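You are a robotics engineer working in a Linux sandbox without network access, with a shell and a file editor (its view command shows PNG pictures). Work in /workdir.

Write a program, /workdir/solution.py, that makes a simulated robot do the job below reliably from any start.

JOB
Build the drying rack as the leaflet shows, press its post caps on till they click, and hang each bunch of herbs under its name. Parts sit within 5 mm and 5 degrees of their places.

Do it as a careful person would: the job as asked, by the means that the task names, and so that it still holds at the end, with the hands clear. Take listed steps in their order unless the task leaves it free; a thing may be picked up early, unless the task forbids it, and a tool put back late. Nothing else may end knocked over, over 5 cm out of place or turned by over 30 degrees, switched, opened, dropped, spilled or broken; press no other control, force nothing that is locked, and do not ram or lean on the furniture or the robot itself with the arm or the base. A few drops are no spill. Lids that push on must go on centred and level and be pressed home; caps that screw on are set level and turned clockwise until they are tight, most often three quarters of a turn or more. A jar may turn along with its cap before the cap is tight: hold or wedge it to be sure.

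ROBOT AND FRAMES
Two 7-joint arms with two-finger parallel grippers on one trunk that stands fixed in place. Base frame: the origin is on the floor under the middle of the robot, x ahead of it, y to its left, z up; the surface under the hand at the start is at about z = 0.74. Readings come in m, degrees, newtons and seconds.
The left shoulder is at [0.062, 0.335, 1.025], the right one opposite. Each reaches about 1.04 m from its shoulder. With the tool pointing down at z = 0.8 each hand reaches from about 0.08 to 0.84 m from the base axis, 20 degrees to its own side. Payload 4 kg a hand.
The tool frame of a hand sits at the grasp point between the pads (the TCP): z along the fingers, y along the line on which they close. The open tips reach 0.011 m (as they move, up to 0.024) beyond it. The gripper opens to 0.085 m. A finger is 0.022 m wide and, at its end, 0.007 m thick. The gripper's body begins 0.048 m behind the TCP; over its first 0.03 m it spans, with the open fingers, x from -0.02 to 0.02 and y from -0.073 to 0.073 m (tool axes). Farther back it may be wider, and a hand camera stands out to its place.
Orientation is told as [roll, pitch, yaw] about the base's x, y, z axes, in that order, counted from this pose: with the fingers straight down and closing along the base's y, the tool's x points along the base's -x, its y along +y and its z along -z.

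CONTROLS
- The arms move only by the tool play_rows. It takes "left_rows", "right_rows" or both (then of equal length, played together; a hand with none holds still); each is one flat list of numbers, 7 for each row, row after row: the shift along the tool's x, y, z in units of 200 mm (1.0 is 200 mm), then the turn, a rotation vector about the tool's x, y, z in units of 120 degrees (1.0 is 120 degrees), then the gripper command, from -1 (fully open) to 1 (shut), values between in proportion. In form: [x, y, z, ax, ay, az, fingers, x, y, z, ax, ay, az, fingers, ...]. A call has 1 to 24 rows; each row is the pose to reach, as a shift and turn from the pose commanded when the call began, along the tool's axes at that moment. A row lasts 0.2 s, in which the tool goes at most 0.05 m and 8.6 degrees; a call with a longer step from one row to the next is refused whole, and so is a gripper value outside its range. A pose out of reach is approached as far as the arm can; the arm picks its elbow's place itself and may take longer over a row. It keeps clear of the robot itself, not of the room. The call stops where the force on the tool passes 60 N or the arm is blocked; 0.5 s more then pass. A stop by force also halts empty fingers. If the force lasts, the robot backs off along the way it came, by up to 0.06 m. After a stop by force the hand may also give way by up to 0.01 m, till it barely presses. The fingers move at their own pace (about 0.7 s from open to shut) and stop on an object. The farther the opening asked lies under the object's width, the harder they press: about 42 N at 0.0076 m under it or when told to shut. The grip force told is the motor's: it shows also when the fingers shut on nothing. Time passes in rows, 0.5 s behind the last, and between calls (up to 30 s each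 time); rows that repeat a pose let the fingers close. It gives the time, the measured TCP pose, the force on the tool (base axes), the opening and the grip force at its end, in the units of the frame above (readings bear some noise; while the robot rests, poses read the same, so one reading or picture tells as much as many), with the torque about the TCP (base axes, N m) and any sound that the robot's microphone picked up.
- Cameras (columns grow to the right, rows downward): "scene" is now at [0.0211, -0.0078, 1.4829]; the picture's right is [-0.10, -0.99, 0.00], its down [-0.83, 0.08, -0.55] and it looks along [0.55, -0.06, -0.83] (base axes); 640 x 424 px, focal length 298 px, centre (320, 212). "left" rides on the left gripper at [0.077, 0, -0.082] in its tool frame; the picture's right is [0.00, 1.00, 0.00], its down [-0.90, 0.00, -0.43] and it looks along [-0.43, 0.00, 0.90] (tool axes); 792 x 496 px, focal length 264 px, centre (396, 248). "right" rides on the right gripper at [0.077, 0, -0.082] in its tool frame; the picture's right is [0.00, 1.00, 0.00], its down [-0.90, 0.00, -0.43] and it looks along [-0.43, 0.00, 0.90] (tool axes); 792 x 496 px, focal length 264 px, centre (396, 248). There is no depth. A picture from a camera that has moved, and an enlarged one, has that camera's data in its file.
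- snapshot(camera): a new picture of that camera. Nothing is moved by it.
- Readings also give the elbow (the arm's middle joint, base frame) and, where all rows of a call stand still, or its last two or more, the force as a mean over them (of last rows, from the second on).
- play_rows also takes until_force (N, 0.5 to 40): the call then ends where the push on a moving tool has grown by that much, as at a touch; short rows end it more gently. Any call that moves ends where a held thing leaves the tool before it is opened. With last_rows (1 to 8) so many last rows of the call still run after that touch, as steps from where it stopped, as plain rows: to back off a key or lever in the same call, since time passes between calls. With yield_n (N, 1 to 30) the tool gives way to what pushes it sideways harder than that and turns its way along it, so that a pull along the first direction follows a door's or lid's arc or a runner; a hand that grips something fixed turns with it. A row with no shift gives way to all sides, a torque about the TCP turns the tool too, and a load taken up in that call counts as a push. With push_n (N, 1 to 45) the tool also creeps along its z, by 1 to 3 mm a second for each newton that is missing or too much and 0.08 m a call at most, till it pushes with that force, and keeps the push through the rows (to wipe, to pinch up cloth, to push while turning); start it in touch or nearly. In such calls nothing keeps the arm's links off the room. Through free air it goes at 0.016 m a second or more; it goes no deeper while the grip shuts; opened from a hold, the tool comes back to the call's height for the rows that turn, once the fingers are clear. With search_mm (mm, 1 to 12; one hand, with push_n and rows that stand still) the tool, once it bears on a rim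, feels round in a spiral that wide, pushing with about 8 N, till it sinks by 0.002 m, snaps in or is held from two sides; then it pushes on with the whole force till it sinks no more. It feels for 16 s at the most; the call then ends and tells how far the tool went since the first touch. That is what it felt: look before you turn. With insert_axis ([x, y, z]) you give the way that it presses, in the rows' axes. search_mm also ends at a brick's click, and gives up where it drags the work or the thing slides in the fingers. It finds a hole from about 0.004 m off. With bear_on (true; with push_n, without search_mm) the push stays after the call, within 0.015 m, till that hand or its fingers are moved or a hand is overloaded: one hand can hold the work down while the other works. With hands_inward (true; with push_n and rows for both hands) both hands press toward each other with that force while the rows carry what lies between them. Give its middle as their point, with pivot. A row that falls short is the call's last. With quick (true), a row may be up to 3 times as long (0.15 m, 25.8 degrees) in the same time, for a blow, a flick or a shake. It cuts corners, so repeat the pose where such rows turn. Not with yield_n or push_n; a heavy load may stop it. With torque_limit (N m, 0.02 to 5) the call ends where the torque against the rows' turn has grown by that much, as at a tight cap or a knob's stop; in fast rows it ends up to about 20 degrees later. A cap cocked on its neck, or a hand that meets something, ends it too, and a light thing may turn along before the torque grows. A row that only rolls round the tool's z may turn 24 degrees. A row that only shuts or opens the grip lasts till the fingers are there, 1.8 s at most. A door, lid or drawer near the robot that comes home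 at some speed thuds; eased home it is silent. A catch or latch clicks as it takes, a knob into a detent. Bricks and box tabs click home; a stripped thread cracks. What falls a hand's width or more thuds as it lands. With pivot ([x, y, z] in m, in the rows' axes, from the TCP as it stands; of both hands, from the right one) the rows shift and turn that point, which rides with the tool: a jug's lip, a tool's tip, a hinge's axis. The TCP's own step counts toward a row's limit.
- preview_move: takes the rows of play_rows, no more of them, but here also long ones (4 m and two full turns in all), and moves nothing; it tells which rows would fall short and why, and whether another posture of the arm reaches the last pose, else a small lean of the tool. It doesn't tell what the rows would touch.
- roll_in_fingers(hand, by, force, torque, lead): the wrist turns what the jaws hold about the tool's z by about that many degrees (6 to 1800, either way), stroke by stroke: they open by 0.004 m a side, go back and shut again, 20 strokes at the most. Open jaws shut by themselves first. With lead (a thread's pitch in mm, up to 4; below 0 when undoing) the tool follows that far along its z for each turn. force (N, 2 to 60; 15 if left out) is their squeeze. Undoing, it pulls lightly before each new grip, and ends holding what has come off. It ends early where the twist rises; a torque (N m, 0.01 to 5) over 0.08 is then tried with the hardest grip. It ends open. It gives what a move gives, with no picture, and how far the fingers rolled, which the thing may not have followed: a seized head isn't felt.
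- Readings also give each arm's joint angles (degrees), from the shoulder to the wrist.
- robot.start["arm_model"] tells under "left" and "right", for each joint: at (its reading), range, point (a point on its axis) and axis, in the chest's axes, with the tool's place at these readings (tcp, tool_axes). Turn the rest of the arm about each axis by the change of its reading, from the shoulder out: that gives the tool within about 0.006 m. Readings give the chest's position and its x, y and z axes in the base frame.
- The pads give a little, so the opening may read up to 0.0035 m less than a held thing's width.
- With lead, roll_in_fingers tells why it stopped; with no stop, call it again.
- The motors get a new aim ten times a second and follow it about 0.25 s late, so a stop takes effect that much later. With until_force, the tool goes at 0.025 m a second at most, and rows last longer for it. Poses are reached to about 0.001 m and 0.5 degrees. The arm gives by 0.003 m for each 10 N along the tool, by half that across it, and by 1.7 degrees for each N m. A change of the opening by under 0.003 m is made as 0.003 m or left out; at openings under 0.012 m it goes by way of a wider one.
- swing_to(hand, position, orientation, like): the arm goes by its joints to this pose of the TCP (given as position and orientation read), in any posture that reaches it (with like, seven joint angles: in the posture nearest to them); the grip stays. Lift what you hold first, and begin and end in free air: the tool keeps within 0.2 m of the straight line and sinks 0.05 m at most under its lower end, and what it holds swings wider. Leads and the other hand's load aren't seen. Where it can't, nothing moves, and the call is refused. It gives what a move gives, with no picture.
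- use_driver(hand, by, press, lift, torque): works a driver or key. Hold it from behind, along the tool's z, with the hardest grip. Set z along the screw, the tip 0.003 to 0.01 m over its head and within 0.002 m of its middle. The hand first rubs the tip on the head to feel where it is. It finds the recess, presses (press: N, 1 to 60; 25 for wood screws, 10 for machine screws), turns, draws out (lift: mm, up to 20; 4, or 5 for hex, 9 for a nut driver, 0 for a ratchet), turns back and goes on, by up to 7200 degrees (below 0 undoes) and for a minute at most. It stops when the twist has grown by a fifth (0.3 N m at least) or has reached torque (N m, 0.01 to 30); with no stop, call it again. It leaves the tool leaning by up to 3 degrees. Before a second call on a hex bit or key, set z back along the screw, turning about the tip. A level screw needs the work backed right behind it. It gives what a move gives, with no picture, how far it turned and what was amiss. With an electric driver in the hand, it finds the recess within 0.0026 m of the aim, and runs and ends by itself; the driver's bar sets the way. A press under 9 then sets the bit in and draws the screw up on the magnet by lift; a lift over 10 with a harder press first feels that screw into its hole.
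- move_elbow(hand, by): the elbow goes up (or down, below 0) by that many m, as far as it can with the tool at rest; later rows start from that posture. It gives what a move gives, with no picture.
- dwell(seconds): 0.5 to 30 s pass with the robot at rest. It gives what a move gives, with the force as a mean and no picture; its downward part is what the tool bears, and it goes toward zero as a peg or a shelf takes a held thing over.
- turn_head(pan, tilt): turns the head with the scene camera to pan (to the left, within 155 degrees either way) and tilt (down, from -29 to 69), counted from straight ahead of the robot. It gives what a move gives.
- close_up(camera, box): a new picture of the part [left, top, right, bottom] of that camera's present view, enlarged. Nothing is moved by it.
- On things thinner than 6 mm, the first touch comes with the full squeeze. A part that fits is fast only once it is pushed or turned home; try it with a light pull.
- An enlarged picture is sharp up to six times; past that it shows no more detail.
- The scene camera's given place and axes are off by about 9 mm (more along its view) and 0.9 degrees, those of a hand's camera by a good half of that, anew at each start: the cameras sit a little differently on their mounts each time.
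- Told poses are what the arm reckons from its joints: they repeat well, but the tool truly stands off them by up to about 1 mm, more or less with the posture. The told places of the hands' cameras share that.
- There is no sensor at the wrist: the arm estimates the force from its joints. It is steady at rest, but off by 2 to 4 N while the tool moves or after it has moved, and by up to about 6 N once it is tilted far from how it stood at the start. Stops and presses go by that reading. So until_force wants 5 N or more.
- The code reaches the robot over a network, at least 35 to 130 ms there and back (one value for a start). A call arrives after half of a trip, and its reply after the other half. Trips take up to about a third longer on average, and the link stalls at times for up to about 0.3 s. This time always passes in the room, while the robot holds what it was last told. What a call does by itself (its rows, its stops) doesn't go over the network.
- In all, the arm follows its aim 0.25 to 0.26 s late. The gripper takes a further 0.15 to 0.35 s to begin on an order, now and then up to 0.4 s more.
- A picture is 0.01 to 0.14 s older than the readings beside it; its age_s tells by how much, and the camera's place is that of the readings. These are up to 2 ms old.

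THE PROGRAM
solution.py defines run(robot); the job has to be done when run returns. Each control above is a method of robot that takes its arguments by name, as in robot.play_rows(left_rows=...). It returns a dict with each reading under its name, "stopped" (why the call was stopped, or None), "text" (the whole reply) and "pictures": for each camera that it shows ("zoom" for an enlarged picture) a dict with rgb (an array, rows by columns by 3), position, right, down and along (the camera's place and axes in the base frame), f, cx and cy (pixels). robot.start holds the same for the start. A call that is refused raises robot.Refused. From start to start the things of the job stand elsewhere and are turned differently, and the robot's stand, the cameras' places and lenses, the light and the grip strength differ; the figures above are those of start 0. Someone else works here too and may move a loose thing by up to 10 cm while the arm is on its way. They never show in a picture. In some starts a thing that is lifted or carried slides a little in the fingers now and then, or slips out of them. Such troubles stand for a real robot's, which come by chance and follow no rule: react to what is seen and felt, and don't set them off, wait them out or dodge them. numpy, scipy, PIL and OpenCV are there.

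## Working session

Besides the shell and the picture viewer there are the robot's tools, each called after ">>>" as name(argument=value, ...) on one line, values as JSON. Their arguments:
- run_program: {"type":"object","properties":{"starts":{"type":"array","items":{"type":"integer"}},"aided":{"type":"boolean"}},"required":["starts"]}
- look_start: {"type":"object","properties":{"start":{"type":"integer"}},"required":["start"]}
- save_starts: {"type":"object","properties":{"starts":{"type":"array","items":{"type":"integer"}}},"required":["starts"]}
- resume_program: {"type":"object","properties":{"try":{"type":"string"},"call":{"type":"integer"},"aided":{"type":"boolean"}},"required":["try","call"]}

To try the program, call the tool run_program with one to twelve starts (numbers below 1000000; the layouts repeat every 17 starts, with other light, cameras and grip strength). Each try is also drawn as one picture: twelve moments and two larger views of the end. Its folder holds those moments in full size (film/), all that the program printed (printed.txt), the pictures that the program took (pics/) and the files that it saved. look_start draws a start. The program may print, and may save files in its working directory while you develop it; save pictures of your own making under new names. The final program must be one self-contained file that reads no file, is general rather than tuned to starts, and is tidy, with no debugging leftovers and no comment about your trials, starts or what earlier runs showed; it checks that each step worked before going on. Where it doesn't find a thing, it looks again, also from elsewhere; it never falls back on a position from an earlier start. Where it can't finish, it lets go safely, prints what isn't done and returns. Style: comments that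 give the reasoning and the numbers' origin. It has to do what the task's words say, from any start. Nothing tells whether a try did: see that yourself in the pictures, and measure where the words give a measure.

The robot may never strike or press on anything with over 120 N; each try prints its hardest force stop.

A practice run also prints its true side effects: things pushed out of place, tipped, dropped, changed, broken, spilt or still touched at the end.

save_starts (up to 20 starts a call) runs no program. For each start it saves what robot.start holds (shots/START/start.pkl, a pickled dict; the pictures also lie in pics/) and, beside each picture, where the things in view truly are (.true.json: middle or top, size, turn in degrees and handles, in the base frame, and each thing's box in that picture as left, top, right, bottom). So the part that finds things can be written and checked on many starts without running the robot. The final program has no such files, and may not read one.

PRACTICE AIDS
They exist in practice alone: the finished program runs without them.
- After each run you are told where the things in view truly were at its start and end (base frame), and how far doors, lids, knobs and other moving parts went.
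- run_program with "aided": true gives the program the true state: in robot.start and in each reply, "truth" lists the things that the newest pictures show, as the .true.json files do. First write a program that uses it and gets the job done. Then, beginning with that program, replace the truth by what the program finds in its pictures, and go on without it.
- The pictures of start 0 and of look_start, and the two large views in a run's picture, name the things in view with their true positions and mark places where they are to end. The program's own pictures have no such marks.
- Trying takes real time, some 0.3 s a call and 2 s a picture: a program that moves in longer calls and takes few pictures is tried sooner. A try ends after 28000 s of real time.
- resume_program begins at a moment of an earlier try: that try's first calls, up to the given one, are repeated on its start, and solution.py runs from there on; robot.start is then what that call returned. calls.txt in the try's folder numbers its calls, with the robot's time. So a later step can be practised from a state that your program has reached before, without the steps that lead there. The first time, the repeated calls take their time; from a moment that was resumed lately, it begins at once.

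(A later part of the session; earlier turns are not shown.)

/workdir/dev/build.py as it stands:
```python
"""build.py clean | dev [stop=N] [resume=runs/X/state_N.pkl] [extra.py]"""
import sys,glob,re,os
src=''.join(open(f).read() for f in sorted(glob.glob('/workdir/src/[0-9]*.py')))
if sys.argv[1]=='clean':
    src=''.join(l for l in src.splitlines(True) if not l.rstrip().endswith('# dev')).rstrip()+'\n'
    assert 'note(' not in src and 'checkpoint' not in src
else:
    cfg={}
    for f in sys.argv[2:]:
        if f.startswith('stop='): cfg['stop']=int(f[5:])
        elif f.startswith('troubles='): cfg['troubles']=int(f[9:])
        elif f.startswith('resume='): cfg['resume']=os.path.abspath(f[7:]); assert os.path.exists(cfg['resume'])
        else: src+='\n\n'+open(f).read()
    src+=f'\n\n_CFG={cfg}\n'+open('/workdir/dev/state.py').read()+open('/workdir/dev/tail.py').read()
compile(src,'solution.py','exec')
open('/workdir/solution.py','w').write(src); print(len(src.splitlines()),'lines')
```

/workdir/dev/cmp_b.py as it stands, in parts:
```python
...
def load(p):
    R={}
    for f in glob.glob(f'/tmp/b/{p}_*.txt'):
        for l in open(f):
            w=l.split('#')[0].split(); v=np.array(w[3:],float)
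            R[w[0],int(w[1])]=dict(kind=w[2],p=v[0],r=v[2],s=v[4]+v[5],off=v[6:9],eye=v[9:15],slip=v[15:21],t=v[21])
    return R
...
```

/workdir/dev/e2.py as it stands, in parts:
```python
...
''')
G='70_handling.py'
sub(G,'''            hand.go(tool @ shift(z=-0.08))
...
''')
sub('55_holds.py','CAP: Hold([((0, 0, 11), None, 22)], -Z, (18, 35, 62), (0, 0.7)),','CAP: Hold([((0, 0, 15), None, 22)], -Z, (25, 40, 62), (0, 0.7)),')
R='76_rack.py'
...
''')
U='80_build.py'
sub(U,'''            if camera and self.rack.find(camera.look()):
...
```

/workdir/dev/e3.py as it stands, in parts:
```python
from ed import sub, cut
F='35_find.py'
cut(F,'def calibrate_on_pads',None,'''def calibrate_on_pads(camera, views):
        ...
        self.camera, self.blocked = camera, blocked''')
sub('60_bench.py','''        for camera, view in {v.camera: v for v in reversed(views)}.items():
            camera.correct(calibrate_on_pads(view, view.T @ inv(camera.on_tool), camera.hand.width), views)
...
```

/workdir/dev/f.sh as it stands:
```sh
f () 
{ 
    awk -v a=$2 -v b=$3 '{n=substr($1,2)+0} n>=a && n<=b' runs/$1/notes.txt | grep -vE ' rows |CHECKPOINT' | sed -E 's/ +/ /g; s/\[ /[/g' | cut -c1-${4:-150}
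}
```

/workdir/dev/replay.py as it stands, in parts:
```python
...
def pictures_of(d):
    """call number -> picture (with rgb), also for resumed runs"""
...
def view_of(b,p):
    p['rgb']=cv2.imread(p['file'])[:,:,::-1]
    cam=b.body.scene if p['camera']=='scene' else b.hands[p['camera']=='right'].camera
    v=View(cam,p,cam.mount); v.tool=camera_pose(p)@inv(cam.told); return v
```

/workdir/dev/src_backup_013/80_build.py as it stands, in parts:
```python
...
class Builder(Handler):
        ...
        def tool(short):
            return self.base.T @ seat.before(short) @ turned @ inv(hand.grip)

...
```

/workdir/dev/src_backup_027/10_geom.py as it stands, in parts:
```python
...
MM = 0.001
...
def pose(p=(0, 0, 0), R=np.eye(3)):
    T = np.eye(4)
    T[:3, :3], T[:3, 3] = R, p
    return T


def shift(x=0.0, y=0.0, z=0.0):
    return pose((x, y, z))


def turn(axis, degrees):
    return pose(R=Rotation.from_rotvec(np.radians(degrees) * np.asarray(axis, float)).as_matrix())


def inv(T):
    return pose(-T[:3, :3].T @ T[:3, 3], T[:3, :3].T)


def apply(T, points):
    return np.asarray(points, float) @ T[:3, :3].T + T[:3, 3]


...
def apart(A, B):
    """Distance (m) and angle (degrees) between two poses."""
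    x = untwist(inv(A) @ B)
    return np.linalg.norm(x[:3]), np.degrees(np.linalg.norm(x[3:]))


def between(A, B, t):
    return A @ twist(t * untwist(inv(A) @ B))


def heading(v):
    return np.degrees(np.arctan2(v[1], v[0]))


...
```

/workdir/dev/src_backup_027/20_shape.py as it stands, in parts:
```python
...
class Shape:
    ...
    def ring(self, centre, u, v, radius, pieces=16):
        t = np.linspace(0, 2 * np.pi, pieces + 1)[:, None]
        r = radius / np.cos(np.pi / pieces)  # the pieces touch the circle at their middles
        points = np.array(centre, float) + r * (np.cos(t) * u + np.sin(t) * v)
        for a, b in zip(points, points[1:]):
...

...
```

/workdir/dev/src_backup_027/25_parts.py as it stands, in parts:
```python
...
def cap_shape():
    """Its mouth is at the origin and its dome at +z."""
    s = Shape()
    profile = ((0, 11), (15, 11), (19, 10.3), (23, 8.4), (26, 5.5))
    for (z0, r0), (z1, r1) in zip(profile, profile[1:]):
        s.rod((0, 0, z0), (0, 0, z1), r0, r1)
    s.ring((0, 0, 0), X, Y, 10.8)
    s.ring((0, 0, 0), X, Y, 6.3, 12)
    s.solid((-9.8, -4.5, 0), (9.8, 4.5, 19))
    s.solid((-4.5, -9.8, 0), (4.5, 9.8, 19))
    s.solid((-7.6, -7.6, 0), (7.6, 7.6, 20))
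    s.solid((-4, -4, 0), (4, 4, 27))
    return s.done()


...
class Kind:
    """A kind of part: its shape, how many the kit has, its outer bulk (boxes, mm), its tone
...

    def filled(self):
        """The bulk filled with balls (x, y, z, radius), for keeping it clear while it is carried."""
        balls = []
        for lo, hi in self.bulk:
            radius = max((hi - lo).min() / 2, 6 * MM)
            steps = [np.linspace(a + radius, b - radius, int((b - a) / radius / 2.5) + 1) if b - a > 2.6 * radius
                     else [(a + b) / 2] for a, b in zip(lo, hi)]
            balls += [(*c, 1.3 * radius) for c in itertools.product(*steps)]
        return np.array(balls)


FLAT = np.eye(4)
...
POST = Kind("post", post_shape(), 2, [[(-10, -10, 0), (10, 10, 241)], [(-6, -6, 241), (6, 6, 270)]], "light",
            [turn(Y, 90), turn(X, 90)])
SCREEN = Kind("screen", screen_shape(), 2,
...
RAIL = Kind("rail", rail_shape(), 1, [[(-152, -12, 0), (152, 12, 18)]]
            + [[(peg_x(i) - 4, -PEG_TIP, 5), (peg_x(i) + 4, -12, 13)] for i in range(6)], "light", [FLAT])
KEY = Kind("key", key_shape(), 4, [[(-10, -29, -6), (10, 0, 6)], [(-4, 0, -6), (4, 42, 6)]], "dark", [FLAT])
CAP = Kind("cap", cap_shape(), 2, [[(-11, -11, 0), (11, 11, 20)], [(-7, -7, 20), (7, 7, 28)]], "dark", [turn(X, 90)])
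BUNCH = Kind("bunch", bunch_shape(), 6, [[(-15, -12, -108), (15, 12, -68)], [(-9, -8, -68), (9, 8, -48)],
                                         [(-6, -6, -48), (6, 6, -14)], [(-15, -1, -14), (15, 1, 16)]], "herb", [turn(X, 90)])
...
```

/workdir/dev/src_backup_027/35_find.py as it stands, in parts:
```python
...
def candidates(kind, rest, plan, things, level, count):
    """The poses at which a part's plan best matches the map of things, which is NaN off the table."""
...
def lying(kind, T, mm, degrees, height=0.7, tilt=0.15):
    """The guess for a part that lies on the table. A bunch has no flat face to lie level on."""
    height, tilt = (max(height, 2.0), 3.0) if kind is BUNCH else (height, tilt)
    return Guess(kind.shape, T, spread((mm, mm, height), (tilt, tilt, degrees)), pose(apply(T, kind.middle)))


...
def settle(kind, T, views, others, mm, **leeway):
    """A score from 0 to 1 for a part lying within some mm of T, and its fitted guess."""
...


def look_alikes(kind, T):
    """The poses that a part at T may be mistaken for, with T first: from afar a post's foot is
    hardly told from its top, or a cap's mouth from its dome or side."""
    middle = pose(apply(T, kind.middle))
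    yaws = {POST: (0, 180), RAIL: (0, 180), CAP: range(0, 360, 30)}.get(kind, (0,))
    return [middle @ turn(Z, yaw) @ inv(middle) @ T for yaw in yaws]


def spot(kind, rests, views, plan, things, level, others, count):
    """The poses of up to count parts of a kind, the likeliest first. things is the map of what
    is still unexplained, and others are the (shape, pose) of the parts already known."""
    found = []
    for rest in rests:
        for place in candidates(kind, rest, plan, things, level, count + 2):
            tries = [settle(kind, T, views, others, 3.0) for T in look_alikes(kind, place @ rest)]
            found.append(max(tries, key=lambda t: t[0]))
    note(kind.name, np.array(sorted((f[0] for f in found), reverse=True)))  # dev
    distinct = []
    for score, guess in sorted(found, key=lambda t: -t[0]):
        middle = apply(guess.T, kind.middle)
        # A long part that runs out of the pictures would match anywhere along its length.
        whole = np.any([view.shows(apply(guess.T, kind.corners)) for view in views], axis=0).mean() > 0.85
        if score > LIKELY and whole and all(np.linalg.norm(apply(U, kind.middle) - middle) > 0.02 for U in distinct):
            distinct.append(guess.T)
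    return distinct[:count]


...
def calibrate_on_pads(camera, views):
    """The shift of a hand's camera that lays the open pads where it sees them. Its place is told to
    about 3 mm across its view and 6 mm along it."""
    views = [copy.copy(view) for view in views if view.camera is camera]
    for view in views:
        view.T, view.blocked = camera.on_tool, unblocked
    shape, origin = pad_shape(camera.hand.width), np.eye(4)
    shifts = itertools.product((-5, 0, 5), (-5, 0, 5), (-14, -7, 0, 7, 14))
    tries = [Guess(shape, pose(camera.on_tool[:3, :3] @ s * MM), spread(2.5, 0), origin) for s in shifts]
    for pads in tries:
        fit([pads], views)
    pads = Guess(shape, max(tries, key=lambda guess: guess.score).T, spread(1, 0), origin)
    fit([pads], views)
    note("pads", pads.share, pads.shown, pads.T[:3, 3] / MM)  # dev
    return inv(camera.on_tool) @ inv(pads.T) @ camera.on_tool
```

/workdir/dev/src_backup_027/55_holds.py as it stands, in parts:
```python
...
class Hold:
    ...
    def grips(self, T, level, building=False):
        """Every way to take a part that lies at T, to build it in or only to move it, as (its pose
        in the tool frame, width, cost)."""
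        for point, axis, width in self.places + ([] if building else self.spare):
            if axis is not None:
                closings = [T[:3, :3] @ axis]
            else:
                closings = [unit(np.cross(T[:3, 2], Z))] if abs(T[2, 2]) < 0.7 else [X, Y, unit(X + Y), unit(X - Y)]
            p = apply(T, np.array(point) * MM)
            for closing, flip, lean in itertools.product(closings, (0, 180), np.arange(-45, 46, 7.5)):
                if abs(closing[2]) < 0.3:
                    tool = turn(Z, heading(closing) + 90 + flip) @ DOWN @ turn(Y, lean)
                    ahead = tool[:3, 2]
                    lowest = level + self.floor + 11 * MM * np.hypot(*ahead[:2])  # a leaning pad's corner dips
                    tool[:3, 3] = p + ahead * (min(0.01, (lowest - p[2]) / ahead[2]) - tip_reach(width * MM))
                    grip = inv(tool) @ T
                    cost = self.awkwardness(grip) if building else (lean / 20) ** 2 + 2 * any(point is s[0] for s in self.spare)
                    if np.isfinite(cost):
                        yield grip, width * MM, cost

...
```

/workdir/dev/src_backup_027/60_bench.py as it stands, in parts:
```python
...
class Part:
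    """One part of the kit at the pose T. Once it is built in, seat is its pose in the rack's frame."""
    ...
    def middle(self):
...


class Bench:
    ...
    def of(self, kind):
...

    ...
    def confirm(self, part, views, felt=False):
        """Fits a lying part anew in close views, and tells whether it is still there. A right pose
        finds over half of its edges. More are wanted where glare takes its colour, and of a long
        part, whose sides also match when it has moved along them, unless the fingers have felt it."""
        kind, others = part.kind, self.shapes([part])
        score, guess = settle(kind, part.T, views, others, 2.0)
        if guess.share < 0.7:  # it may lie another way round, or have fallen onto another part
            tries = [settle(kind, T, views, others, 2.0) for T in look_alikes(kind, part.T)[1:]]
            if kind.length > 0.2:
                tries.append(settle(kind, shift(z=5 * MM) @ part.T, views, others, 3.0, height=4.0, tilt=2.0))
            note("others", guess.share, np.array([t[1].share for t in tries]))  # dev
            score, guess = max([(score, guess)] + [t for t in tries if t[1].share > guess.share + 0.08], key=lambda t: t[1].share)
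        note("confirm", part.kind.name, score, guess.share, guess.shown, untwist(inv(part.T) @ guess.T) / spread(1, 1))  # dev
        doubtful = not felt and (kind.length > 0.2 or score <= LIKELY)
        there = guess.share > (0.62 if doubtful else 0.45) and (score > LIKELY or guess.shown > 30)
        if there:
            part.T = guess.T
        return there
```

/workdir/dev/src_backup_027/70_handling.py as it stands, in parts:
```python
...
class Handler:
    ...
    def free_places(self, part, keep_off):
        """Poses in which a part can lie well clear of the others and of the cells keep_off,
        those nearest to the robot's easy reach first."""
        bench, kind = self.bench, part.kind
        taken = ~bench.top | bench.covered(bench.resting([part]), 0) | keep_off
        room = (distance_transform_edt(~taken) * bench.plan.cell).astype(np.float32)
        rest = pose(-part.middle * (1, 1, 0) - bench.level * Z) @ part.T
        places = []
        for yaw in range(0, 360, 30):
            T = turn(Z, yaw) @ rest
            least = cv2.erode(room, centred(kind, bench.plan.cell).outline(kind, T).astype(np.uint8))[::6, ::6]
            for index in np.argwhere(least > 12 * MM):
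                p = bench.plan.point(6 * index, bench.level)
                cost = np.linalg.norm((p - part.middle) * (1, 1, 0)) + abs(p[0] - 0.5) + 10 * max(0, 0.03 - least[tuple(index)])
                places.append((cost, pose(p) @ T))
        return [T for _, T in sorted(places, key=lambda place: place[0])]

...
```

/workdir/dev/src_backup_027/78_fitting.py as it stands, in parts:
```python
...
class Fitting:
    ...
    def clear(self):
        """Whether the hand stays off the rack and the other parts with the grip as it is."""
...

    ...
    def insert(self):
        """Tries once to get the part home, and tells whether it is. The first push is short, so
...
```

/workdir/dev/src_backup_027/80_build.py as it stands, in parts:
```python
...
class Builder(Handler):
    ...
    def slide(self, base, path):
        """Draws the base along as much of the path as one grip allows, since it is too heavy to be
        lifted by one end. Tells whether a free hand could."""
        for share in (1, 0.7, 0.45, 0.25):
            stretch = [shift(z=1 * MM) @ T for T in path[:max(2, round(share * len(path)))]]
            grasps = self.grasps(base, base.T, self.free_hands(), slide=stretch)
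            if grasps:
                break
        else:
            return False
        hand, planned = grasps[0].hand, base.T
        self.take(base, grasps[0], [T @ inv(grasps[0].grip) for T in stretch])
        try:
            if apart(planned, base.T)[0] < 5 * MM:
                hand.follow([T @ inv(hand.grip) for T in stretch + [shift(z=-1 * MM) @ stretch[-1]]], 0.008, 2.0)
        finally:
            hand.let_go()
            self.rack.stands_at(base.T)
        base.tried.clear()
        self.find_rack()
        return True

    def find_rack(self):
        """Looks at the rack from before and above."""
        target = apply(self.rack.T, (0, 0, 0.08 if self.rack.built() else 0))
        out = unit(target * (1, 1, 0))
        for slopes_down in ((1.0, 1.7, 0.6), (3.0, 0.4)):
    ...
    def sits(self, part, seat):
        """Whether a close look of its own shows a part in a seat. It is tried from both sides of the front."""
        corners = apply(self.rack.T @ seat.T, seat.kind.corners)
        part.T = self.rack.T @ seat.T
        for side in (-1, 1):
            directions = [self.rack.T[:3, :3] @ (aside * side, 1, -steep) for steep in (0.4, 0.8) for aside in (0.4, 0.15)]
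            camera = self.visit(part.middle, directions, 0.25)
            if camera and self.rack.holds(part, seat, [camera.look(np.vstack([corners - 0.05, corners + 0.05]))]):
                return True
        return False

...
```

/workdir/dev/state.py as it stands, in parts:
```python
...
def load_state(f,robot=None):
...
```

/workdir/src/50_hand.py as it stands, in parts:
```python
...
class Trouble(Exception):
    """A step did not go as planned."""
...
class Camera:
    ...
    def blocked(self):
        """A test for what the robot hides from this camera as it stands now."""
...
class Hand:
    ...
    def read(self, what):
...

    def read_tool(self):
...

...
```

View /workdir/pics/m.png

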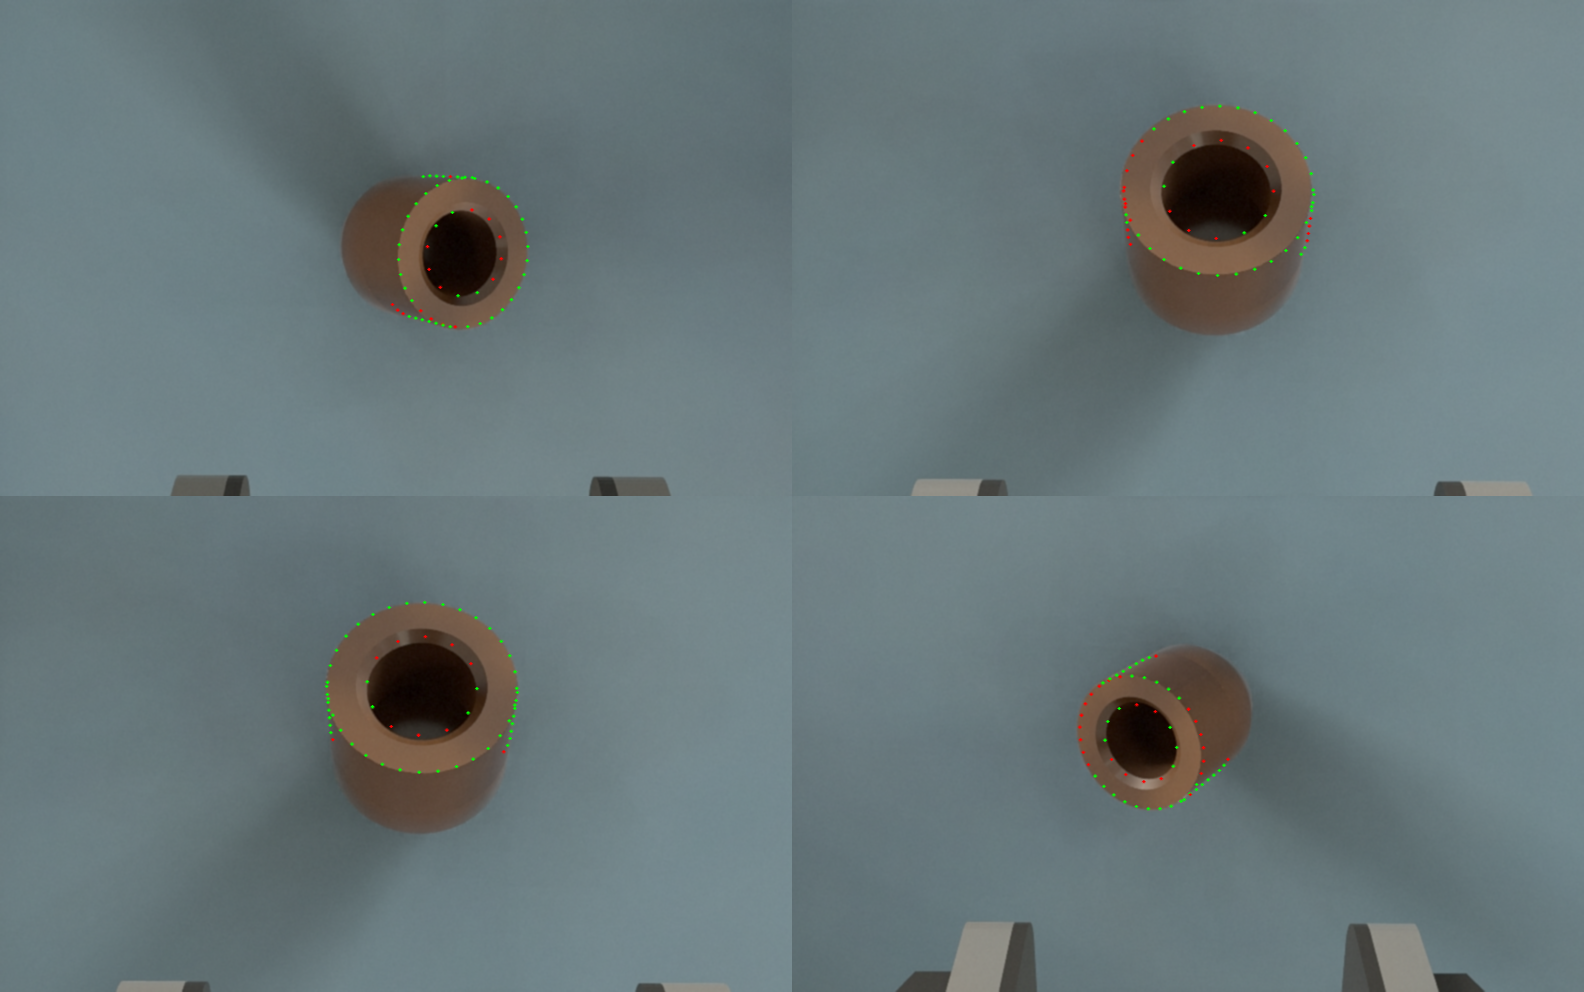

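```bash
cd /workdir; cat src/20_shape.py; cat dev/t_cap.py | head -30; cat dev/b.sh; cat dev/t_b.py
```

```text
# ---------------------------------------------------------------- shapes of the parts

class Shape:
    """What a camera sees of a part: straight edges, outlines of round rods, and the boxes
    that hide them. It is built in mm and kept in m."""

    BEVEL = 0.6 * MM  # the wood's edges are eased by about this radius

    def __init__(self):
        self.boxes, self.lines, self.rods = [], [], []

    def solid(self, lo, hi):
        self.boxes.append(np.sort(np.array([lo, hi], float), axis=0) * MM)

    def line(self, a, b, n1=(0, 0, 0), n2=(0, 0, 0)):
        """An edge from a to b; n1 and n2 are the normals of the faces that meet in it."""
        self.lines.append([np.array(a, float) * MM, np.array(b, float) * MM, n1, n2])

    def box_edges(self, lo, hi, without=()):
        """A box's edges, without those on the faces named as (axis, 0 for low or 1 for high)."""
        ends = np.sort(np.array([lo, hi], float), axis=0)
        for k in range(3):
            i, j = (k + 1) % 3, (k + 2) % 3
            for si, sj in itertools.product((0, 1), repeat=2):
                if (i, si) not in without and (j, sj) not in without:
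                    a, b = ends.copy()
                    a[i] = b[i] = ends[si, i]
                    a[j] = b[j] = ends[sj, j]
                    self.line(a, b, (2 * si - 1) * np.eye(3)[i], (2 * sj - 1) * np.eye(3)[j])

    def box(self, lo, hi, without=()):
        self.solid(lo, hi)
        self.box_edges(lo, hi, without)

    def mouth(self, centre, u, v, normal):
        """The rim of a rectangular hole with the half sides u and v."""
        c, u, v = (np.array(w, float) for w in (centre, u, v))
        for a, b in ((u, v), (-u, v), (v, u), (-v, u)):
            self.line(c + a - b, c + a + b, normal, -unit(a))

    def collar(self, x, outer, hole, z0, z1, without=()):
        """A square block at x with an upright square hole."""
        o, h = outer / 2, hole / 2
        self.box_edges((x - o, -o, z0), (x + o, o, z1), without)
        for s in (-1, 1):
            self.solid((x - o, s * h, z0), (x + o, s * o, z1))
            self.solid((x + s * h, -o, z0), (x + s * o, o, z1))
        self.mouth((x, 0, z1), h * X, h * Y, Z)

    def ring(self, centre, u, v, radius, pieces=16):
        t = np.linspace(0, 2 * np.pi, pieces + 1)[:, None]
        r = radius / np.cos(np.pi / pieces)  # the pieces touch the circle at their middles
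        points = np.array(centre, float) + r * (np.cos(t) * u + np.sin(t) * v)
            self.line(a, b)

    def rod(self, a, b, radius, end_radius=None):
        self.rods.append(np.r_[a, b, radius, radius if end_radius is None else end_radius] * MM)

    def done(self):
        self.boxes = np.array(self.boxes).reshape(-1, 2, 3)
        self.lines = np.array(self.lines, float).reshape(-1, 4, 3)
        self.rods = np.array(self.rods).reshape(-1, 8)
        return self

    @staticmethod
    def joined(pieces):
        """One shape of several (shape, pose), none of them turned but by right angles."""
        s = Shape()
        for shape, T in pieces:
            s.boxes += list(np.sort(apply(T, shape.boxes), axis=1))
            s.lines += list(np.concatenate([apply(T, shape.lines[:, :2]), shape.lines[:, 2:] @ T[:3, :3].T], axis=1))
            s.rods += list(np.hstack([apply(T, shape.rods[:, :3]), apply(T, shape.rods[:, 3:6]), shape.rods[:, 6:]]))
        return s.done()

    def edges(self, eye):
        """Both ends of every edge as seen from eye, in the part's frame."""
        a, b, n1, n2 = self.lines.transpose(1, 0, 2)
        # An eased edge shows where its rounding is grazed by the view, or else at its middle.
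        across = unit(np.cross(b - a, eye - a))
        across *= np.sign(np.sum(across * (n1 + n2), 1, keepdims=True))
        outline = np.sum(n1 * (eye - a), 1) * np.sum(n2 * (eye - a), 1) < 0
        inward = self.BEVEL * (np.where(outline[:, None], across, unit(n1 + n2)) - n1 - n2)
        p, q, rp, rq = self.rods[:, :3], self.rods[:, 3:6], self.rods[:, 6:7], self.rods[:, 7:]
        side = unit(np.cross(q - p, eye - p))
        return (np.vstack([a + inward, p + rp * side, p - rp * side]),
                np.vstack([b + inward, q + rq * side, q - rq * side]))


def hidden(boxes, points, eye, margin=0.0):
    """Which points lie behind one of the boxes (shrunk by margin), seen from eye."""
    if not len(boxes):
        return np.zeros(len(points), bool)
    if len(boxes) > 4:  # most rays miss the box around them all
        near = hidden(np.array([[boxes.min((0, 1)), boxes.max((0, 1))]]), points, eye)
        near[near] = np.any([hidden(boxes[i:i + 4], points[near], eye, margin) for i in range(0, len(boxes), 4)], axis=0)
        return near
    ray = eye - points
    ray = np.where(np.abs(ray) < 1e-9, 1e-9, ray)[:, None]
    t0 = (boxes[None, :, 0] + margin - points[:, None]) / ray
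    t1 = (boxes[None, :, 1] - margin - points[:, None]) / ray
    enter, leave = np.minimum(t0, t1).max(2), np.maximum(t0, t1).min(2)
    return ((enter < leave) & (leave > 0) & (enter < 1)).any(1)


def tip_reach(opening):
    """How far the finger tips stand beyond the TCP: they swing forward as they close, on
    links of 57 mm, from 11 mm when open to 24 mm."""
    return np.sqrt(0.057 ** 2 - (opening / 2 - 0.006) ** 2) - 0.0328


def finger_boxes(opening):
    """Pads, links and palm of a gripper as boxes in its tool frame."""
    y, z = opening / 2, tip_reach(opening)
    boxes = [[(-0.038, -0.045, -0.16), (0.038, 0.045, -0.075)], [(-0.02, -0.045, -0.08), (0.02, 0.045, -0.048)]]
    for s in (-1, 1):
        boxes += [[(-0.0115, s * y, z - 0.038), (0.0115, s * (y + 0.008), z + 0.0005)],
                  [(-0.0145, s * (y + 0.001), z - 0.055), (0.0145, s * (y + 0.027), z - 0.036)],
                  [(-0.02, s * y * 0.5, -0.08), (0.02, s * (y * 0.6 + 0.048), z - 0.048)]]
    return np.sort(np.array(boxes), axis=1)


exec(open('/workdir/dev/replay.py').read())
for st in ('state_424','state_'+sys.argv[1]):
    B=load_state(f'/workdir/runs/019_start2/{st}.pkl'); b=B.bench
    cap=max([p for p in b.of(CAP) if not p.seat],key=lambda p:p.middle[0]); print(cap.middle,cap.T[:3,2])
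    obs=b.obstacles([cap])
    for grip,width,lean in HOLDS[CAP].grips(cap.T,b.level):
        g=Grasp(None,grip,width,width+0.012,0)
        if abs(lean)<=30: print(int(lean),round(obs.gap(placed(hand_balls(g.opening),straight(g.approach(cap.T),0.01))).min()/MM),round(B.hands[0].chain.stretch(g.approach(cap.T)),2), len(B.hands[0].ways(g.approach(cap.T),obs)[0]),end=' | ')
    print()
# b.sh name method.py : both halves of the benchmark
rm -f /tmp/b/$1_?.txt
python3 dev/t_b.py /tmp/b/$1_a.txt $2 runs/026_start{71,72,73,75} &
python3 dev/t_b.py /tmp/b/$1_b.txt $2 runs/026_start{80,82,83,84}; wait
"""t_b.py out method.py|- runs...: the first measurement of every watched fitting, by one method"""
import os
os.environ['OMP_NUM_THREADS']=os.environ['OPENBLAS_NUM_THREADS']='1'
exec(open('/workdir/dev/replay.py').read())
import re
cv2.setNumThreads(1)
class Feed:
    class Refused(Exception): pass
    def __getattr__(s,name):
        def f(camera,box=None):
            p=s.pics[camera]; p=dict(p,rgb=cv2.imread(p['file'])[:,:,::-1]); return {'pictures':{'zoom':p,camera:p}}
        return f
feed=Feed(); last={}
def note(*a): last[a[0]]=a
def show(views,guesses,others=(),watcher=None,eye=None): last['show']=(views,guesses,others,watcher,eye)
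def draw(name):
    views,guesses,others,watcher,eye=last['show']; ims=[]
    for v in views:
        v=copy.copy(v)
        if v.camera is watcher: v.T=v.T@eye.T
        im=np.clip(255*(v.smooth[:,:,::-1]/255)**0.8,0,255).astype(np.uint8).copy()
        for g in guesses:
            e=Edges(v,g.shape,g.T,1.5*MM,[(o.shape,o.T) for o in guesses if o is not g]+list(others),g.keep)
            if len(e.uv):
                for uv,ww in zip(e.uv,e.nearest(0*e.step,0.35*MM)[1]): cv2.circle(im,tuple(int(round(c*16)) for c in uv),16,(0,255,0) if ww>.25 else (0,0,255),-1,cv2.LINE_AA,4)
        ims.append(im)
    cv2.imwrite(name,np.hstack(ims))
if sys.argv[2]!='-': exec(open(sys.argv[2]).read())
out=open(sys.argv[1],'a')
for d in sys.argv[3:]:
    only=None
    if ':' in d: d,only=d.split(':'); only=[int(x) for x in only.split(',')]
    start,L=pickle.load(open(d+'/log.pkl','rb')); pics=pictures_of(d)
    notes=[(int(l.split()[0][1:]),l.split()[2:]) for l in open(d+'/notes.txt') if re.match(r'\[\d+ \d+s\] ',l)]
    fresh=False
    for n,w in notes:
        if w[0]=='CHECKPOINT': state=n; fresh=True
        if w[0]=='measure' and fresh:
            fresh=False; k=int(w[1])
            if k!=2 or (only and n not in only): continue
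            if os.environ.get('KIND') and load_state(f'{d}/state_{state}.pkl',feed).rack.undone()[0].kind.name!=os.environ['KIND']: continue
            own=pics[n-1]; B=load_state(f'{d}/state_{state}.pkl',feed); hand=B.hands[own['camera']=='right']; seat=B.rack.undone()[0]
            B.body.reading=[r for _,_,r in L[:n] if 'time' in r][-1]
            for h in B.hands: h.tool=h.read_tool()
            F=min((Fitting(B.rack,hand,seat,t) for t in seat.turns),key=lambda f:stride(f.tool(seat.depth+0.04),hand.tool,0.01,5))
            F.watcher=hand.other.camera; feed.pics={pics[i]['camera']:pics[i] for i in (n-1,n)}
            t=time.process_time(); res=''; g0=hand.grip.copy(); R_=B.rack.T[:3,:3].copy(); last.clear()
            try: F.measure(2.0)
            except Trouble as e: res=str(e)
            if 'show' not in last: continue
            p,r=last['show'][1]; y=last['show'][4]
            off=(apply(r.T@seat.before(0)@F.turned,F.tips)-apply(p.T,F.tips)).mean(0)@R_/MM
            slip=untwist(shift(z=-0.015)@inv(hand.tool)@p.T@inv(g0)@shift(z=0.015))/spread(1,1)
            f=lambda v:' '.join('%.1f'%x for x in v)
            print(d[5:],n,seat.kind.name,'%.2f'%p.share,p.shown,'%.2f'%r.share,r.shown,'%.1f %.1f'%(p.score,r.score),f(off),f(untwist(y.T)/spread(1,1)),f(slip),'%.1f'%(time.process_time()-t),'#',res,file=out,flush=True)
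            if os.environ.get('PIC'): draw(f'/tmp/fit_{os.environ["PIC"]}_{n}.jpg')
```

```bash
cd /workdir; python3 - <<'E'
import sys; sys.path.insert(0,'/workdir/dev'); from ed import sub, cut
sub('25_parts.py','''    s.ring((0, 0, 0), X, Y, 6.3, 12)
''','''    s.ring((0, 0, 0), X, Y, 7.1, 12)  # its bore is chamfered
    s.ring((0, 0, 1.2), X, Y, 5.9, 12)
''')
sub('25_parts.py','''    def filled(self):''','''    def lie(self, T):
        """How it lies at T: the nearest of its rests, and the heading by which that is turned."""
        rest = max(self.rests, key=lambda rest: rest[2, :3] @ T[2, :3])
        return rest, heading((T @ inv(rest))[:, 0])

    def filled(self):''')
sub('25_parts.py','''            [turn(Y, 90), turn(X, 90)])''','''            [turn(Y, 90), turn(Y, 90) @ turn(Z, 90)])''')
sub('25_parts.py','''[(-4, 0, -6), (4, 42, 6)]], "dark", [FLAT])
CAP = Kind("cap", cap_shape(), 2, [[(-11, -11, 0), (11, 11, 20)], [(-7, -7, 20), (7, 7, 28)]], "dark", [turn(X, 90)])''',
'''[(-4, 0, -6), (4, 42, 6)]], "dark", [FLAT, turn(Y, 90)])
CAP = Kind("cap", cap_shape(), 2, [[(-11, -11, 0), (11, 11, 17)], [(-8, -8, 17), (8, 8, 23)], [(-4, -4, 23), (4, 4, 28)]],
           "dark", [turn(X, angle) for angle in (90, 0, 120, 150)])  # the facets of its dome let it rest aslant''')
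sub('35_find.py','''    """The guess for a part that lies on the table. A bunch has no flat face to lie level on."""
    height, tilt = (max(height, 2.0), 3.0) if kind is BUNCH else (height, tilt)
''','''    """The guess for a part that lies on the table."""
    if kind is BUNCH:  # it has no flat face to lie level on
        height, tilt = max(height, 2.0), 3.0
    elif kind is CAP and T[2, 2] < -0.2:  # nor has a dome
        tilt = 8.0
''')
cut('35_find.py','def look_alikes(kind, T):','def spot(','''def look_alikes(kind, place, rests):
    """The poses of a part in these rests at a place on the table. From afar a post's foot is
    hardly told from its top, or a cap's mouth from its dome or side."""
    yaws = {POST: (0, 180), RAIL: (0, 180), KEY: (0, 180), CAP: range(0, 360, 30)}.get(kind, (0,))
    return [place @ turn(Z, yaw) @ rest for rest in rests for yaw in yaws]


''')
sub('35_find.py','''    for rest in rests:
        for place in candidates(kind, rest, plan, things, level, count + 2):
            tries = [settle(kind, T, views, others, 3.0) for T in look_alikes(kind, place @ rest)]
            found.append(max(tries, key=lambda t: t[0]))
''','''    for rest in rests:
        for place in candidates(kind, rest, plan, things, level, count + 2):
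            score, guess = max((settle(kind, T, views, others, 3.0) for T in look_alikes(kind, place, [rest])), key=lambda t: t[0])
            found.append((score * (1 if rest is rests[0] else 0.85), guess))  # in doubt, the usual rest
''')
sub('35_find.py','''    shifts = itertools.product((-5, 0, 5), (-5, 0, 5), (-14, -7, 0, 7, 14))
''','''    shifts = itertools.product(range(-15, 16, 5), range(-15, 16, 5), range(-28, 29, 7))
''')
sub('35_find.py','''Its place is told to
    about 3 mm across its view and 6 mm along it."""''','''Its place is told to
    about 4 mm across its view and 7 mm along it, and the search goes four times as far."""''')
sub('35_find.py','''    return inv(camera.on_tool) @ inv(pads.T)''','''    if pads.share < 0.6:  # a right fit finds nine tenths of their edges, a false one half
        raise Trouble(f"the {camera.name} camera can't make out its own pads")
    return inv(camera.on_tool) @ inv(pads.T)''')
cut('60_bench.py','''        if guess.share < 0.7:  # it may lie another way round''','''        note("confirm"''','''        if guess.share < 0.7 or kind is POST:  # only its holes tell which face of a post is up
            place = shift(*part.middle[:2], self.level) @ turn(Z, kind.lie(part.T)[1])
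            tries = [settle(kind, T, views, others, 2.0) for T in look_alikes(kind, place, kind.rests)]
            if guess.share < 0.7 and kind.length > 0.2:  # it may have fallen onto another part
                tries.append(settle(kind, shift(z=5 * MM) @ part.T, views, others, 3.0, height=4.0, tilt=2.0))
            note("others", guess.score, np.array(sorted(t[1].score for t in tries)[:-6:-1]))  # dev
            better = [t for t in tries if t[1].score > guess.score + 2 + 0.03 * guess.shown]
            score, guess = max(better or [(score, guess)], key=lambda t: t[1].score)
''')
sub('55_holds.py','if abs(T[2, 2]) < 0.7 else','if abs(T[2, 2]) < 0.99 else')
sub('70_handling.py','''        those nearest to the robot's easy reach first."""''','''        as it lies now or in its usual rest, those nearest to the robot's easy reach first."""''')
sub('70_handling.py','''        rest = pose(-part.middle * (1, 1, 0) - bench.level * Z) @ part.T
        places = []
        for yaw in range(0, 360, 30):
            T = turn(Z, yaw) @ rest
''','''        own, own_yaw = kind.lie(part.T)
        places = []
        for rest, yaw in itertools.product([r for r in kind.rests if r is own or r is kind.rests[0]], range(0, 360, 30)):
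            T = turn(Z, own_yaw + yaw) @ rest
''')
sub('80_build.py','''        """Whether a close look of its own shows a part in a seat. It is tried from both sides of the front."""
        corners = apply(self.rack.T @ seat.T, seat.kind.corners)
        part.T = self.rack.T @ seat.T
        for side in (-1, 1):
''','''        """Whether a close look of its own shows a part in a seat. It is tried from both sides of
        the front, and the rack is found anew in between."""
        for side in (-1, 1):
            part.T = self.rack.T @ seat.T
            corners = apply(part.T, seat.kind.corners)
''')
sub('80_build.py','''                return True
        return False

    def press_on''','''                return True
            with suppress(Trouble):
                self.find_rack()
        return False

    def press_on''')
E
cat > dev/t_cf2.py <<'E'
"""t_cf2.py runs...: replays the close checks before each take, and compares with the notes"""
import os
os.environ['OMP_NUM_THREADS']=os.environ['OPENBLAS_NUM_THREADS']='1'
exec(open('/workdir/dev/replay.py').read())
import re
cv2.setNumThreads(1)
last={}
def note(*a): last[a[0]]=a
def show(*a): pass
for d in sys.argv[1:]:
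    start,L=pickle.load(open(d+'/log.pkl','rb')); pics=pictures_of(d)
    notes=[(int(l.split()[0][1:]),l.split()[2:]) for l in open(d+'/notes.txt') if re.match(r'\[\d+ \d+s\] ',l)]
    B=None
    for n,w in notes:
        if w[0]=='CHECKPOINT': state=n; B=None; felt=False; k=0
        if w[0]=='took': felt=True
        if w[0]=='confirm' and state:
            k+=1
            if k>2: continue
            if B is None: B=load_state(f'{d}/state_{state}.pkl')
            kind=globals()[w[1].upper()]; b=B.bench
            B.body.reading=[r for _,_,r in L[:n] if 'time' in r][-1]
            for h in B.hands: h.tool=h.read_tool()
            v=view_of(B,pics[n]); v.camera.hand.tool=v.tool; v.blocked=v.camera.blocked()
            tcp=(v.tool@shift(z=0.08*(not felt)))[:3,3]
            ps=[p for p in b.of(kind) if not p.seat and np.linalg.norm((p.middle-tcp)[:2])<max(0.05,kind.length/2)]
            if not ps:
                if kind is not CAP: continue
                ps=[Part(CAP,shift(tcp[0],tcp[1],b.level)@CAP.rests[0])]; b.parts+=ps
            p=min(ps,key=lambda p:np.linalg.norm((p.middle-tcp)[:2])); T0=p.T; last.clear(); t=time.process_time()
            ok=b.confirm(p,[v],felt); c=last['confirm']; ang=apart(T0,p.T)[1]; old=np.array([float(x) for x in re.findall(r'-?\d+\.?\d*',' '.join(w[2:]))])
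            oldang=np.linalg.norm(old[6:9])
            flag=(not ok) or ang>8 or oldang>8 or (kind is POST and os.environ.get('P'))
            if flag: print(d[5:],n,kind.name,'felt' if felt else '', ok,round(c[2],2),round(c[3],2),'old',old[1],'ang',round(ang),round(oldang),'tilt',round(np.degrees(np.arccos(p.T[2,2]))),round(heading(p.T[:,2])),last.get('others',(0,0,0))[1:] and np.round(np.r_[last.get('others',(0,0,0))[1:]],0),round(time.process_time()-t,1),flush=True)
E
python3 dev/t_cf2.py runs/027_start103 runs/027_start111 runs/027_start112 > /tmp/a.txt 2>&1 & python3 dev/t_cf2.py runs/027_start10[458] runs/027_start113 > /tmp/b.txt 2>&1; wait; cat /tmp/a.txt /tmp/b.txt
```

```text
027_start103 474 cap  True 0.94 0.88 old 0.33 ang 152 0 tilt 152 111 [-8. 22. 22.  6.  1. -0.] 1.2
027_start103 480 cap  True 0.93 0.85 old 0.26 ang 159 2 tilt 153 110 [-6. 22. 22. 21.  7.  6.] 1.3
027_start103 486 cap  True 0.95 0.89 old 0.27 ang 172 1 tilt 153 110 [-8. 21. 21. 17.  6.  4.] 1.3
027_start103 492 cap  True 0.95 0.89 old 0.23 ang 170 1 tilt 153 109 [-9. 21. 21. 19. 17.  6.] 1.2
027_start103 498 cap  True 0.95 0.89 old 0.4 ang 155 44 tilt 152 110 [-8. 21. 21. 18.  6.  4.] 1.2
027_start103 505 cap  True 0.92 0.88 old 0.38 ang 173 129 tilt 152 109 [-5. 24. 24. 15.  9.  3.] 1.3
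027_start103 511 cap  True 0.92 0.86 old 0.39 ang 159 157 tilt 152 109 [-7. 24. 24. 12.  6. -1.] 1.2
027_start103 517 cap  True 0.89 0.78 old 0.31 ang 141 1 tilt 154 117 [-9. 13.  2.  0. -0. -3.] 1.2
027_start103 523 cap  True 0.93 0.85 old 0.33 ang 159 46 tilt 153 109 [-7. 22. 22. 16. 16.  7.] 1.3
027_start103 529 cap  True 0.95 0.89 old 0.26 ang 175 1 tilt 153 109 [-6. 22. 22. 21.  7.  6.] 1.3
027_start111 77 post felt False 0.5 0.34 old 0.34 ang 0 0 tilt 90 -93 [-3. -2. -5. -5. -6. -9.] 0.2
027_start112 234 key  False 0.0 0.0 old 0.0 ang 0 0 tilt 0 -114 [-34. -31. -37. -38. -44.] 0.2
027_start104 71 rail  False 0.07 0.13 old 0.91 ang 0 0 tilt 0 72 [-47. -38. -48. -54.] 0.2
```

```bash
cd /workdir; P=1 python3 dev/t_cf2.py runs/027_start10[458] runs/026_start7[123] 2>&1 | grep post | cut -c1-150 & (for r in 105 113; do python3 dev/t_m.py runs/027_start$r $(grep "fill the left cap" runs/027_start$r/notes.txt | head -1 | tr -d '[' | cut -d' ' -f1) $(grep "fill the bunch" runs/027_start$r/notes.txt | head -1 | tr -d '[' | cut -d' ' -f1) | cut -c1-150; done > /tmp/b.txt 2>&1); wait; cat /tmp/b.txt; . dev/f.sh; for r in 105 113; do awk '/fill the left cap/,/fill the bunch/' runs/027_start$r/notes.txt | grep measure | cut -c1-40; done
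```

```text
027_start104 103 post  True 0.93 0.88 old 0.88 ang 0 0 tilt 90 -90 [29. 29. 26. 17. 15.] 0.2
027_start104 107 post felt True 0.97 0.94 old 0.94 ang 0 0 tilt 90 -90 [28. 26. 21. 12. 11.] 0.2
027_start105 82 post  True 0.85 0.73 old 0.73 ang 0 0 tilt 90 -90 [21. 22. 19. 10.  7.] 0.2
027_start105 86 post felt True 0.98 0.96 old 0.96 ang 0 0 tilt 90 -90 [25. 22. 17.  9.  9.] 0.1
027_start108 61 post  True 0.98 0.98 old 0.98 ang 0 0 tilt 90 -91 [37. 40. 38. 28. 25.] 0.2
027_start108 65 post felt True 0.96 0.92 old 0.92 ang 0 0 tilt 90 -91 [30. 30. 24. 16. 14.] 0.1
026_start71 90 post  True 0.98 0.97 old 0.97 ang 0 0 tilt 90 -90 [34. 34. 32. 26. 24.] 0.2
026_start71 94 post felt True 0.97 0.95 old 0.95 ang 0 0 tilt 90 -90 [28. 27. 23. 12. 12.] 0.2
026_start72 90 post  True 0.99 1.0 old 1.0 ang 0 0 tilt 90 -92 [33. 32. 30. 22. 19.] 0.2
026_start72 94 post felt True 0.98 1.0 old 1.0 ang 0 0 tilt 90 -92 [30. 27. 22. 14. 14.] 0.1
026_start73 88 post  True 0.97 0.96 old 0.96 ang 0 0 tilt 90 -85 [36. 34. 31. 26. 24.] 0.2
026_start73 92 post felt True 1.0 1.0 old 1.0 ang 0 0 tilt 90 -85 [31. 30. 25. 17. 16.] 0.2
027_start105 383 cap 2 F part 0.84 56 rack 0.73 329 score 97 slip [ 0.1  0.2 -0.1  0.   0.1 -0.1] eye [ 0.1 -0.5 -0.3] off [  2.2  -0.9 -46.7] 6.7 
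027_start105 387 cap 2 meas part 0.85 59 rack 0.82 325 score 110 slip [-0.  -0.1  0.1  0.   0.2  0.1] eye [ 0.6 -0.9 -0.3] off [  0.2   0.2 -17.7] 4.6
027_start105 391 cap 2 push part 0.75 73 rack 0.83 361 score 128 slip [-0.1 -0.   0.1 -0.  -0.3  0.1] eye [ 0.6 -1.  -0.3] off [0.  0.1 0.1] 2.9 
027_start105 428 cap 2 F part 0.81 64 rack 0.78 351 score 115 slip [-0.1  0.   0.3  0.   0.7  0. ] eye [-0.6 -0.  -1.1] off [  0.6  -0.8 -44.6] 7.3 
027_start105 432 cap 2 meas part 0.83 70 rack 0.82 402 score 141 slip [ 0.1 -0.  -0.1 -0.  -0.   0.1] eye [-0.5  0.1 -1.1] off [  0.1   1.1 -18.5] 5.2
027_start105 436 cap 2 aim part 0.83 77 rack 0.83 410 score 147 slip [ 0.  -0.2 -0.1  0.1 -0.2  0.3] eye [-0.5  0.1 -1.1] off [-0.1 -0.1 -9.7] 5.2 
027_start105 440 cap 2 push part 0.72 53 rack 0.85 382 score 139 slip [-0.  -0.1  0.   0.  -0.2  0.3] eye [-0.6 -0.1 -1. ] off [-0.  -0.1  0.9] 2.8 
027_start113 414 cap 2 F part 0.8 56 rack 0.78 383 score 114 slip [ 1.   0.1 -1.6  0.1 -0.6 -0.1] eye [-0.3 -1.1 -0.6] off [  1.6   0.6 -45.9] 7.0 
027_start113 418 cap 2 meas part 0.72 57 rack 0.8 447 score 141 slip [-0.2  0.   0.4 -0.   0.4  0. ] eye [-0.3 -1.  -0.6] off [ -0.2   0.1 -18. ] 5.4 
027_start113 423 cap 2 push part 0.83 66 rack 0.9 439 score 182 slip [ 0.  -0.1  0.  -0.1  0.3  0. ] eye [-0.5 -1.3 -0.6] off [ 0.3 -0.6  0. ] 3.3 
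027_start113 458 cap 2 F part 0.76 54 rack 0.65 263 score 53 slip [-0.2  0.1  0.4 -0.   0.4 -0.2] eye [-0.3 -0.2  0.7] off [  1.5  -0.5 -44.8] 7.0 
027_start113 462 cap 2 meas part 0.76 63 rack 0.61 202 score 55 slip [-0.2 -0.   0.4  0.   0.2 -0.1] eye [-0.3 -0.   0.8] off [  0.    0.7 -17.1] 4.5 
027_start113 466 cap 2 push part 0.77 62 rack 0.85 222 score 84 slip [-0.5  0.  -0.2  0.  -3.6 -0.1] eye [-0.3 -0.1  0.7] off [ 0.1 -1.   0.5] 2.6 
[383 758s] measure 2 0.75 0.73 329 [ 0.0
[387 764s] measure 2 0.76 0.8 325 [-0.09
[391 770s] measure 2 0.72 0.82 359 [-0.0
[428 844s] measure 2 0.75 0.79 351 [0.02
[432 850s] measure 2 0.69 0.82 403 [ 0.0
[436 855s] measure 2 0.75 0.82 410 [ 0.0
[440 860s] measure 2 0.69 0.84 382 [ 0.0
[414 817s] measure 2 0.79 0.78 383 [ 0.9
[418 824s] measure 2 0.67 0.8 447 [-0.15
[423 830s] measure 2 0.85 0.9 441 [ 0.03
[458 898s] measure 2 0.78 0.65 264 [-0.9
[462 904s] measure 2 0.72 0.61 202 [-0.2
[466 909s] measure 2 0.76 0.85 223 [ 0.1
```

```bash
cd /workdir; python3 dev/names.py; cat dev/tail.py; python3 dev/build.py dev troubles=6 stop=560 resume=runs/027_start103/state_468.pkl
```

```text
undefined set()
unused ['_get', '_none', '_io', '_os', 'persistent_id', 'persistent_load', '_js']
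unknown self attrs set()
unread attrs {'wood'}
import time as _tm, traceback as _tb, json as _js
np.set_printoptions(suppress=True,precision=2,linewidth=200)
_L=[]; _S={'t':0,'pics':0,'base':0}; _F=open('notes.txt','w')
def note(*a):
    print(f'[{len(_L)+_S["base"]} {_S["t"]:.0f}s]',*[round(float(x),2) if isinstance(x,(float,np.floating)) else x for x in a],file=_F,flush=True)
    if a[0]=='TROUBLE':
        _S['troubles']=_S.get('troubles',0)+1
        if _S['troubles']>_CFG.get('troubles',5): raise _Stop()
class _Stop(Exception): pass
def checkpoint(b):
    n=len(_L)+_S['base']; dump_state(b,f'state_{n}.pkl'); note('CHECKPOINT',len(b.rack.built()))
    if _CFG.get('stop') is not None and len(b.rack.built())>=_CFG['stop'] and b.bench.reserved: raise _Stop()
def _light(r):
    r=dict(r); r['pictures']={k:{a:b for a,b in p.items() if a!='rgb'} for k,p in r.get('pictures',{}).items()}; return r
class _Proxy:
    def __init__(s,robot): s._r=robot; s.start=robot.start; s.Refused=robot.Refused
    def __getattr__(s,name):
        def f(**kw):
            try: r=getattr(s._r,name)(**kw)
            except s.Refused as e:
                _L.append((name,kw,dict(refused=str(e)))); note('REFUSED',e); raise
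            _S['t']=r.get('time',_S['t']); _S['pics']+=bool(r.get('pictures'))
            _L.append((name,kw,_light(r)))
            odd=[l for l in r.get('text','').split('\n') if not l.startswith(('left_','right_','time','chest','head pan','left joints','right joints','taken','stopped in row','stops so far')) and 'cx and cy' not in l] if 'time' in r else []
            if r.get('stopped') and 'as much as was asked' not in str(r['stopped']): odd.append(str(r['stopped']))
            if odd: note('REPLY',' | '.join(odd)[:300])
            return r
        return f
_run=run
def run(robot):
    t0=_tm.time(); c0=_tm.process_time(); P=_Proxy(robot)
    try:
        if _CFG.get('resume'):
            b=load_state(_CFG['resume'],P); _S['base']=int(_CFG['resume'].split('_')[-1][:-4]); b.work(); b.stand_down()
        else: _run(P)
    except _Stop: pass
    except Exception: print(_tb.format_exc()[-150:]); note(_tb.format_exc())
    finally:
        _pk.dump((_light(robot.start),_L),open('log.pkl','wb'))
        print('real',round(_tm.time()-t0),'cpu',round(_tm.process_time()-c0),'calls',len(_L),_S)
def _overlay(v,items,others=()):
    im=np.clip(255*(v.smooth[:,:,::-1]/255)**0.8,0,255).astype(np.uint8).copy()
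    for s,T,keep in items:
        e=Edges(v,s,T,1.5*MM,[o[:2] for o in items if o[1] is not T]+list(others),keep)
        if not len(e.uv): continue
        p,w=e.nearest(0*e.step,0.35*MM)
        for uv,ww in zip(e.uv,w): cv2.circle(im,tuple(int(round(c*16)) for c in uv),16,(0,255,0) if ww>.25 else (0,0,255),-1,cv2.LINE_AA,4)
    return im
def show(views,guesses,others=(),watcher=None,eye=None):
    t=_tm.process_time(); ims=[]
    for v in views:
        v=copy.copy(v)
        if v.camera is watcher: v.T=v.T@eye.T
        ims.append(_overlay(v,[(g.shape,g.T,g.keep) for g in guesses],others))
    cv2.imwrite(f'fit_{len(_L)+_S["base"]:04d}.jpg',np.hstack(ims),[cv2.IMWRITE_JPEG_QUALITY,88])
2687 lines
```

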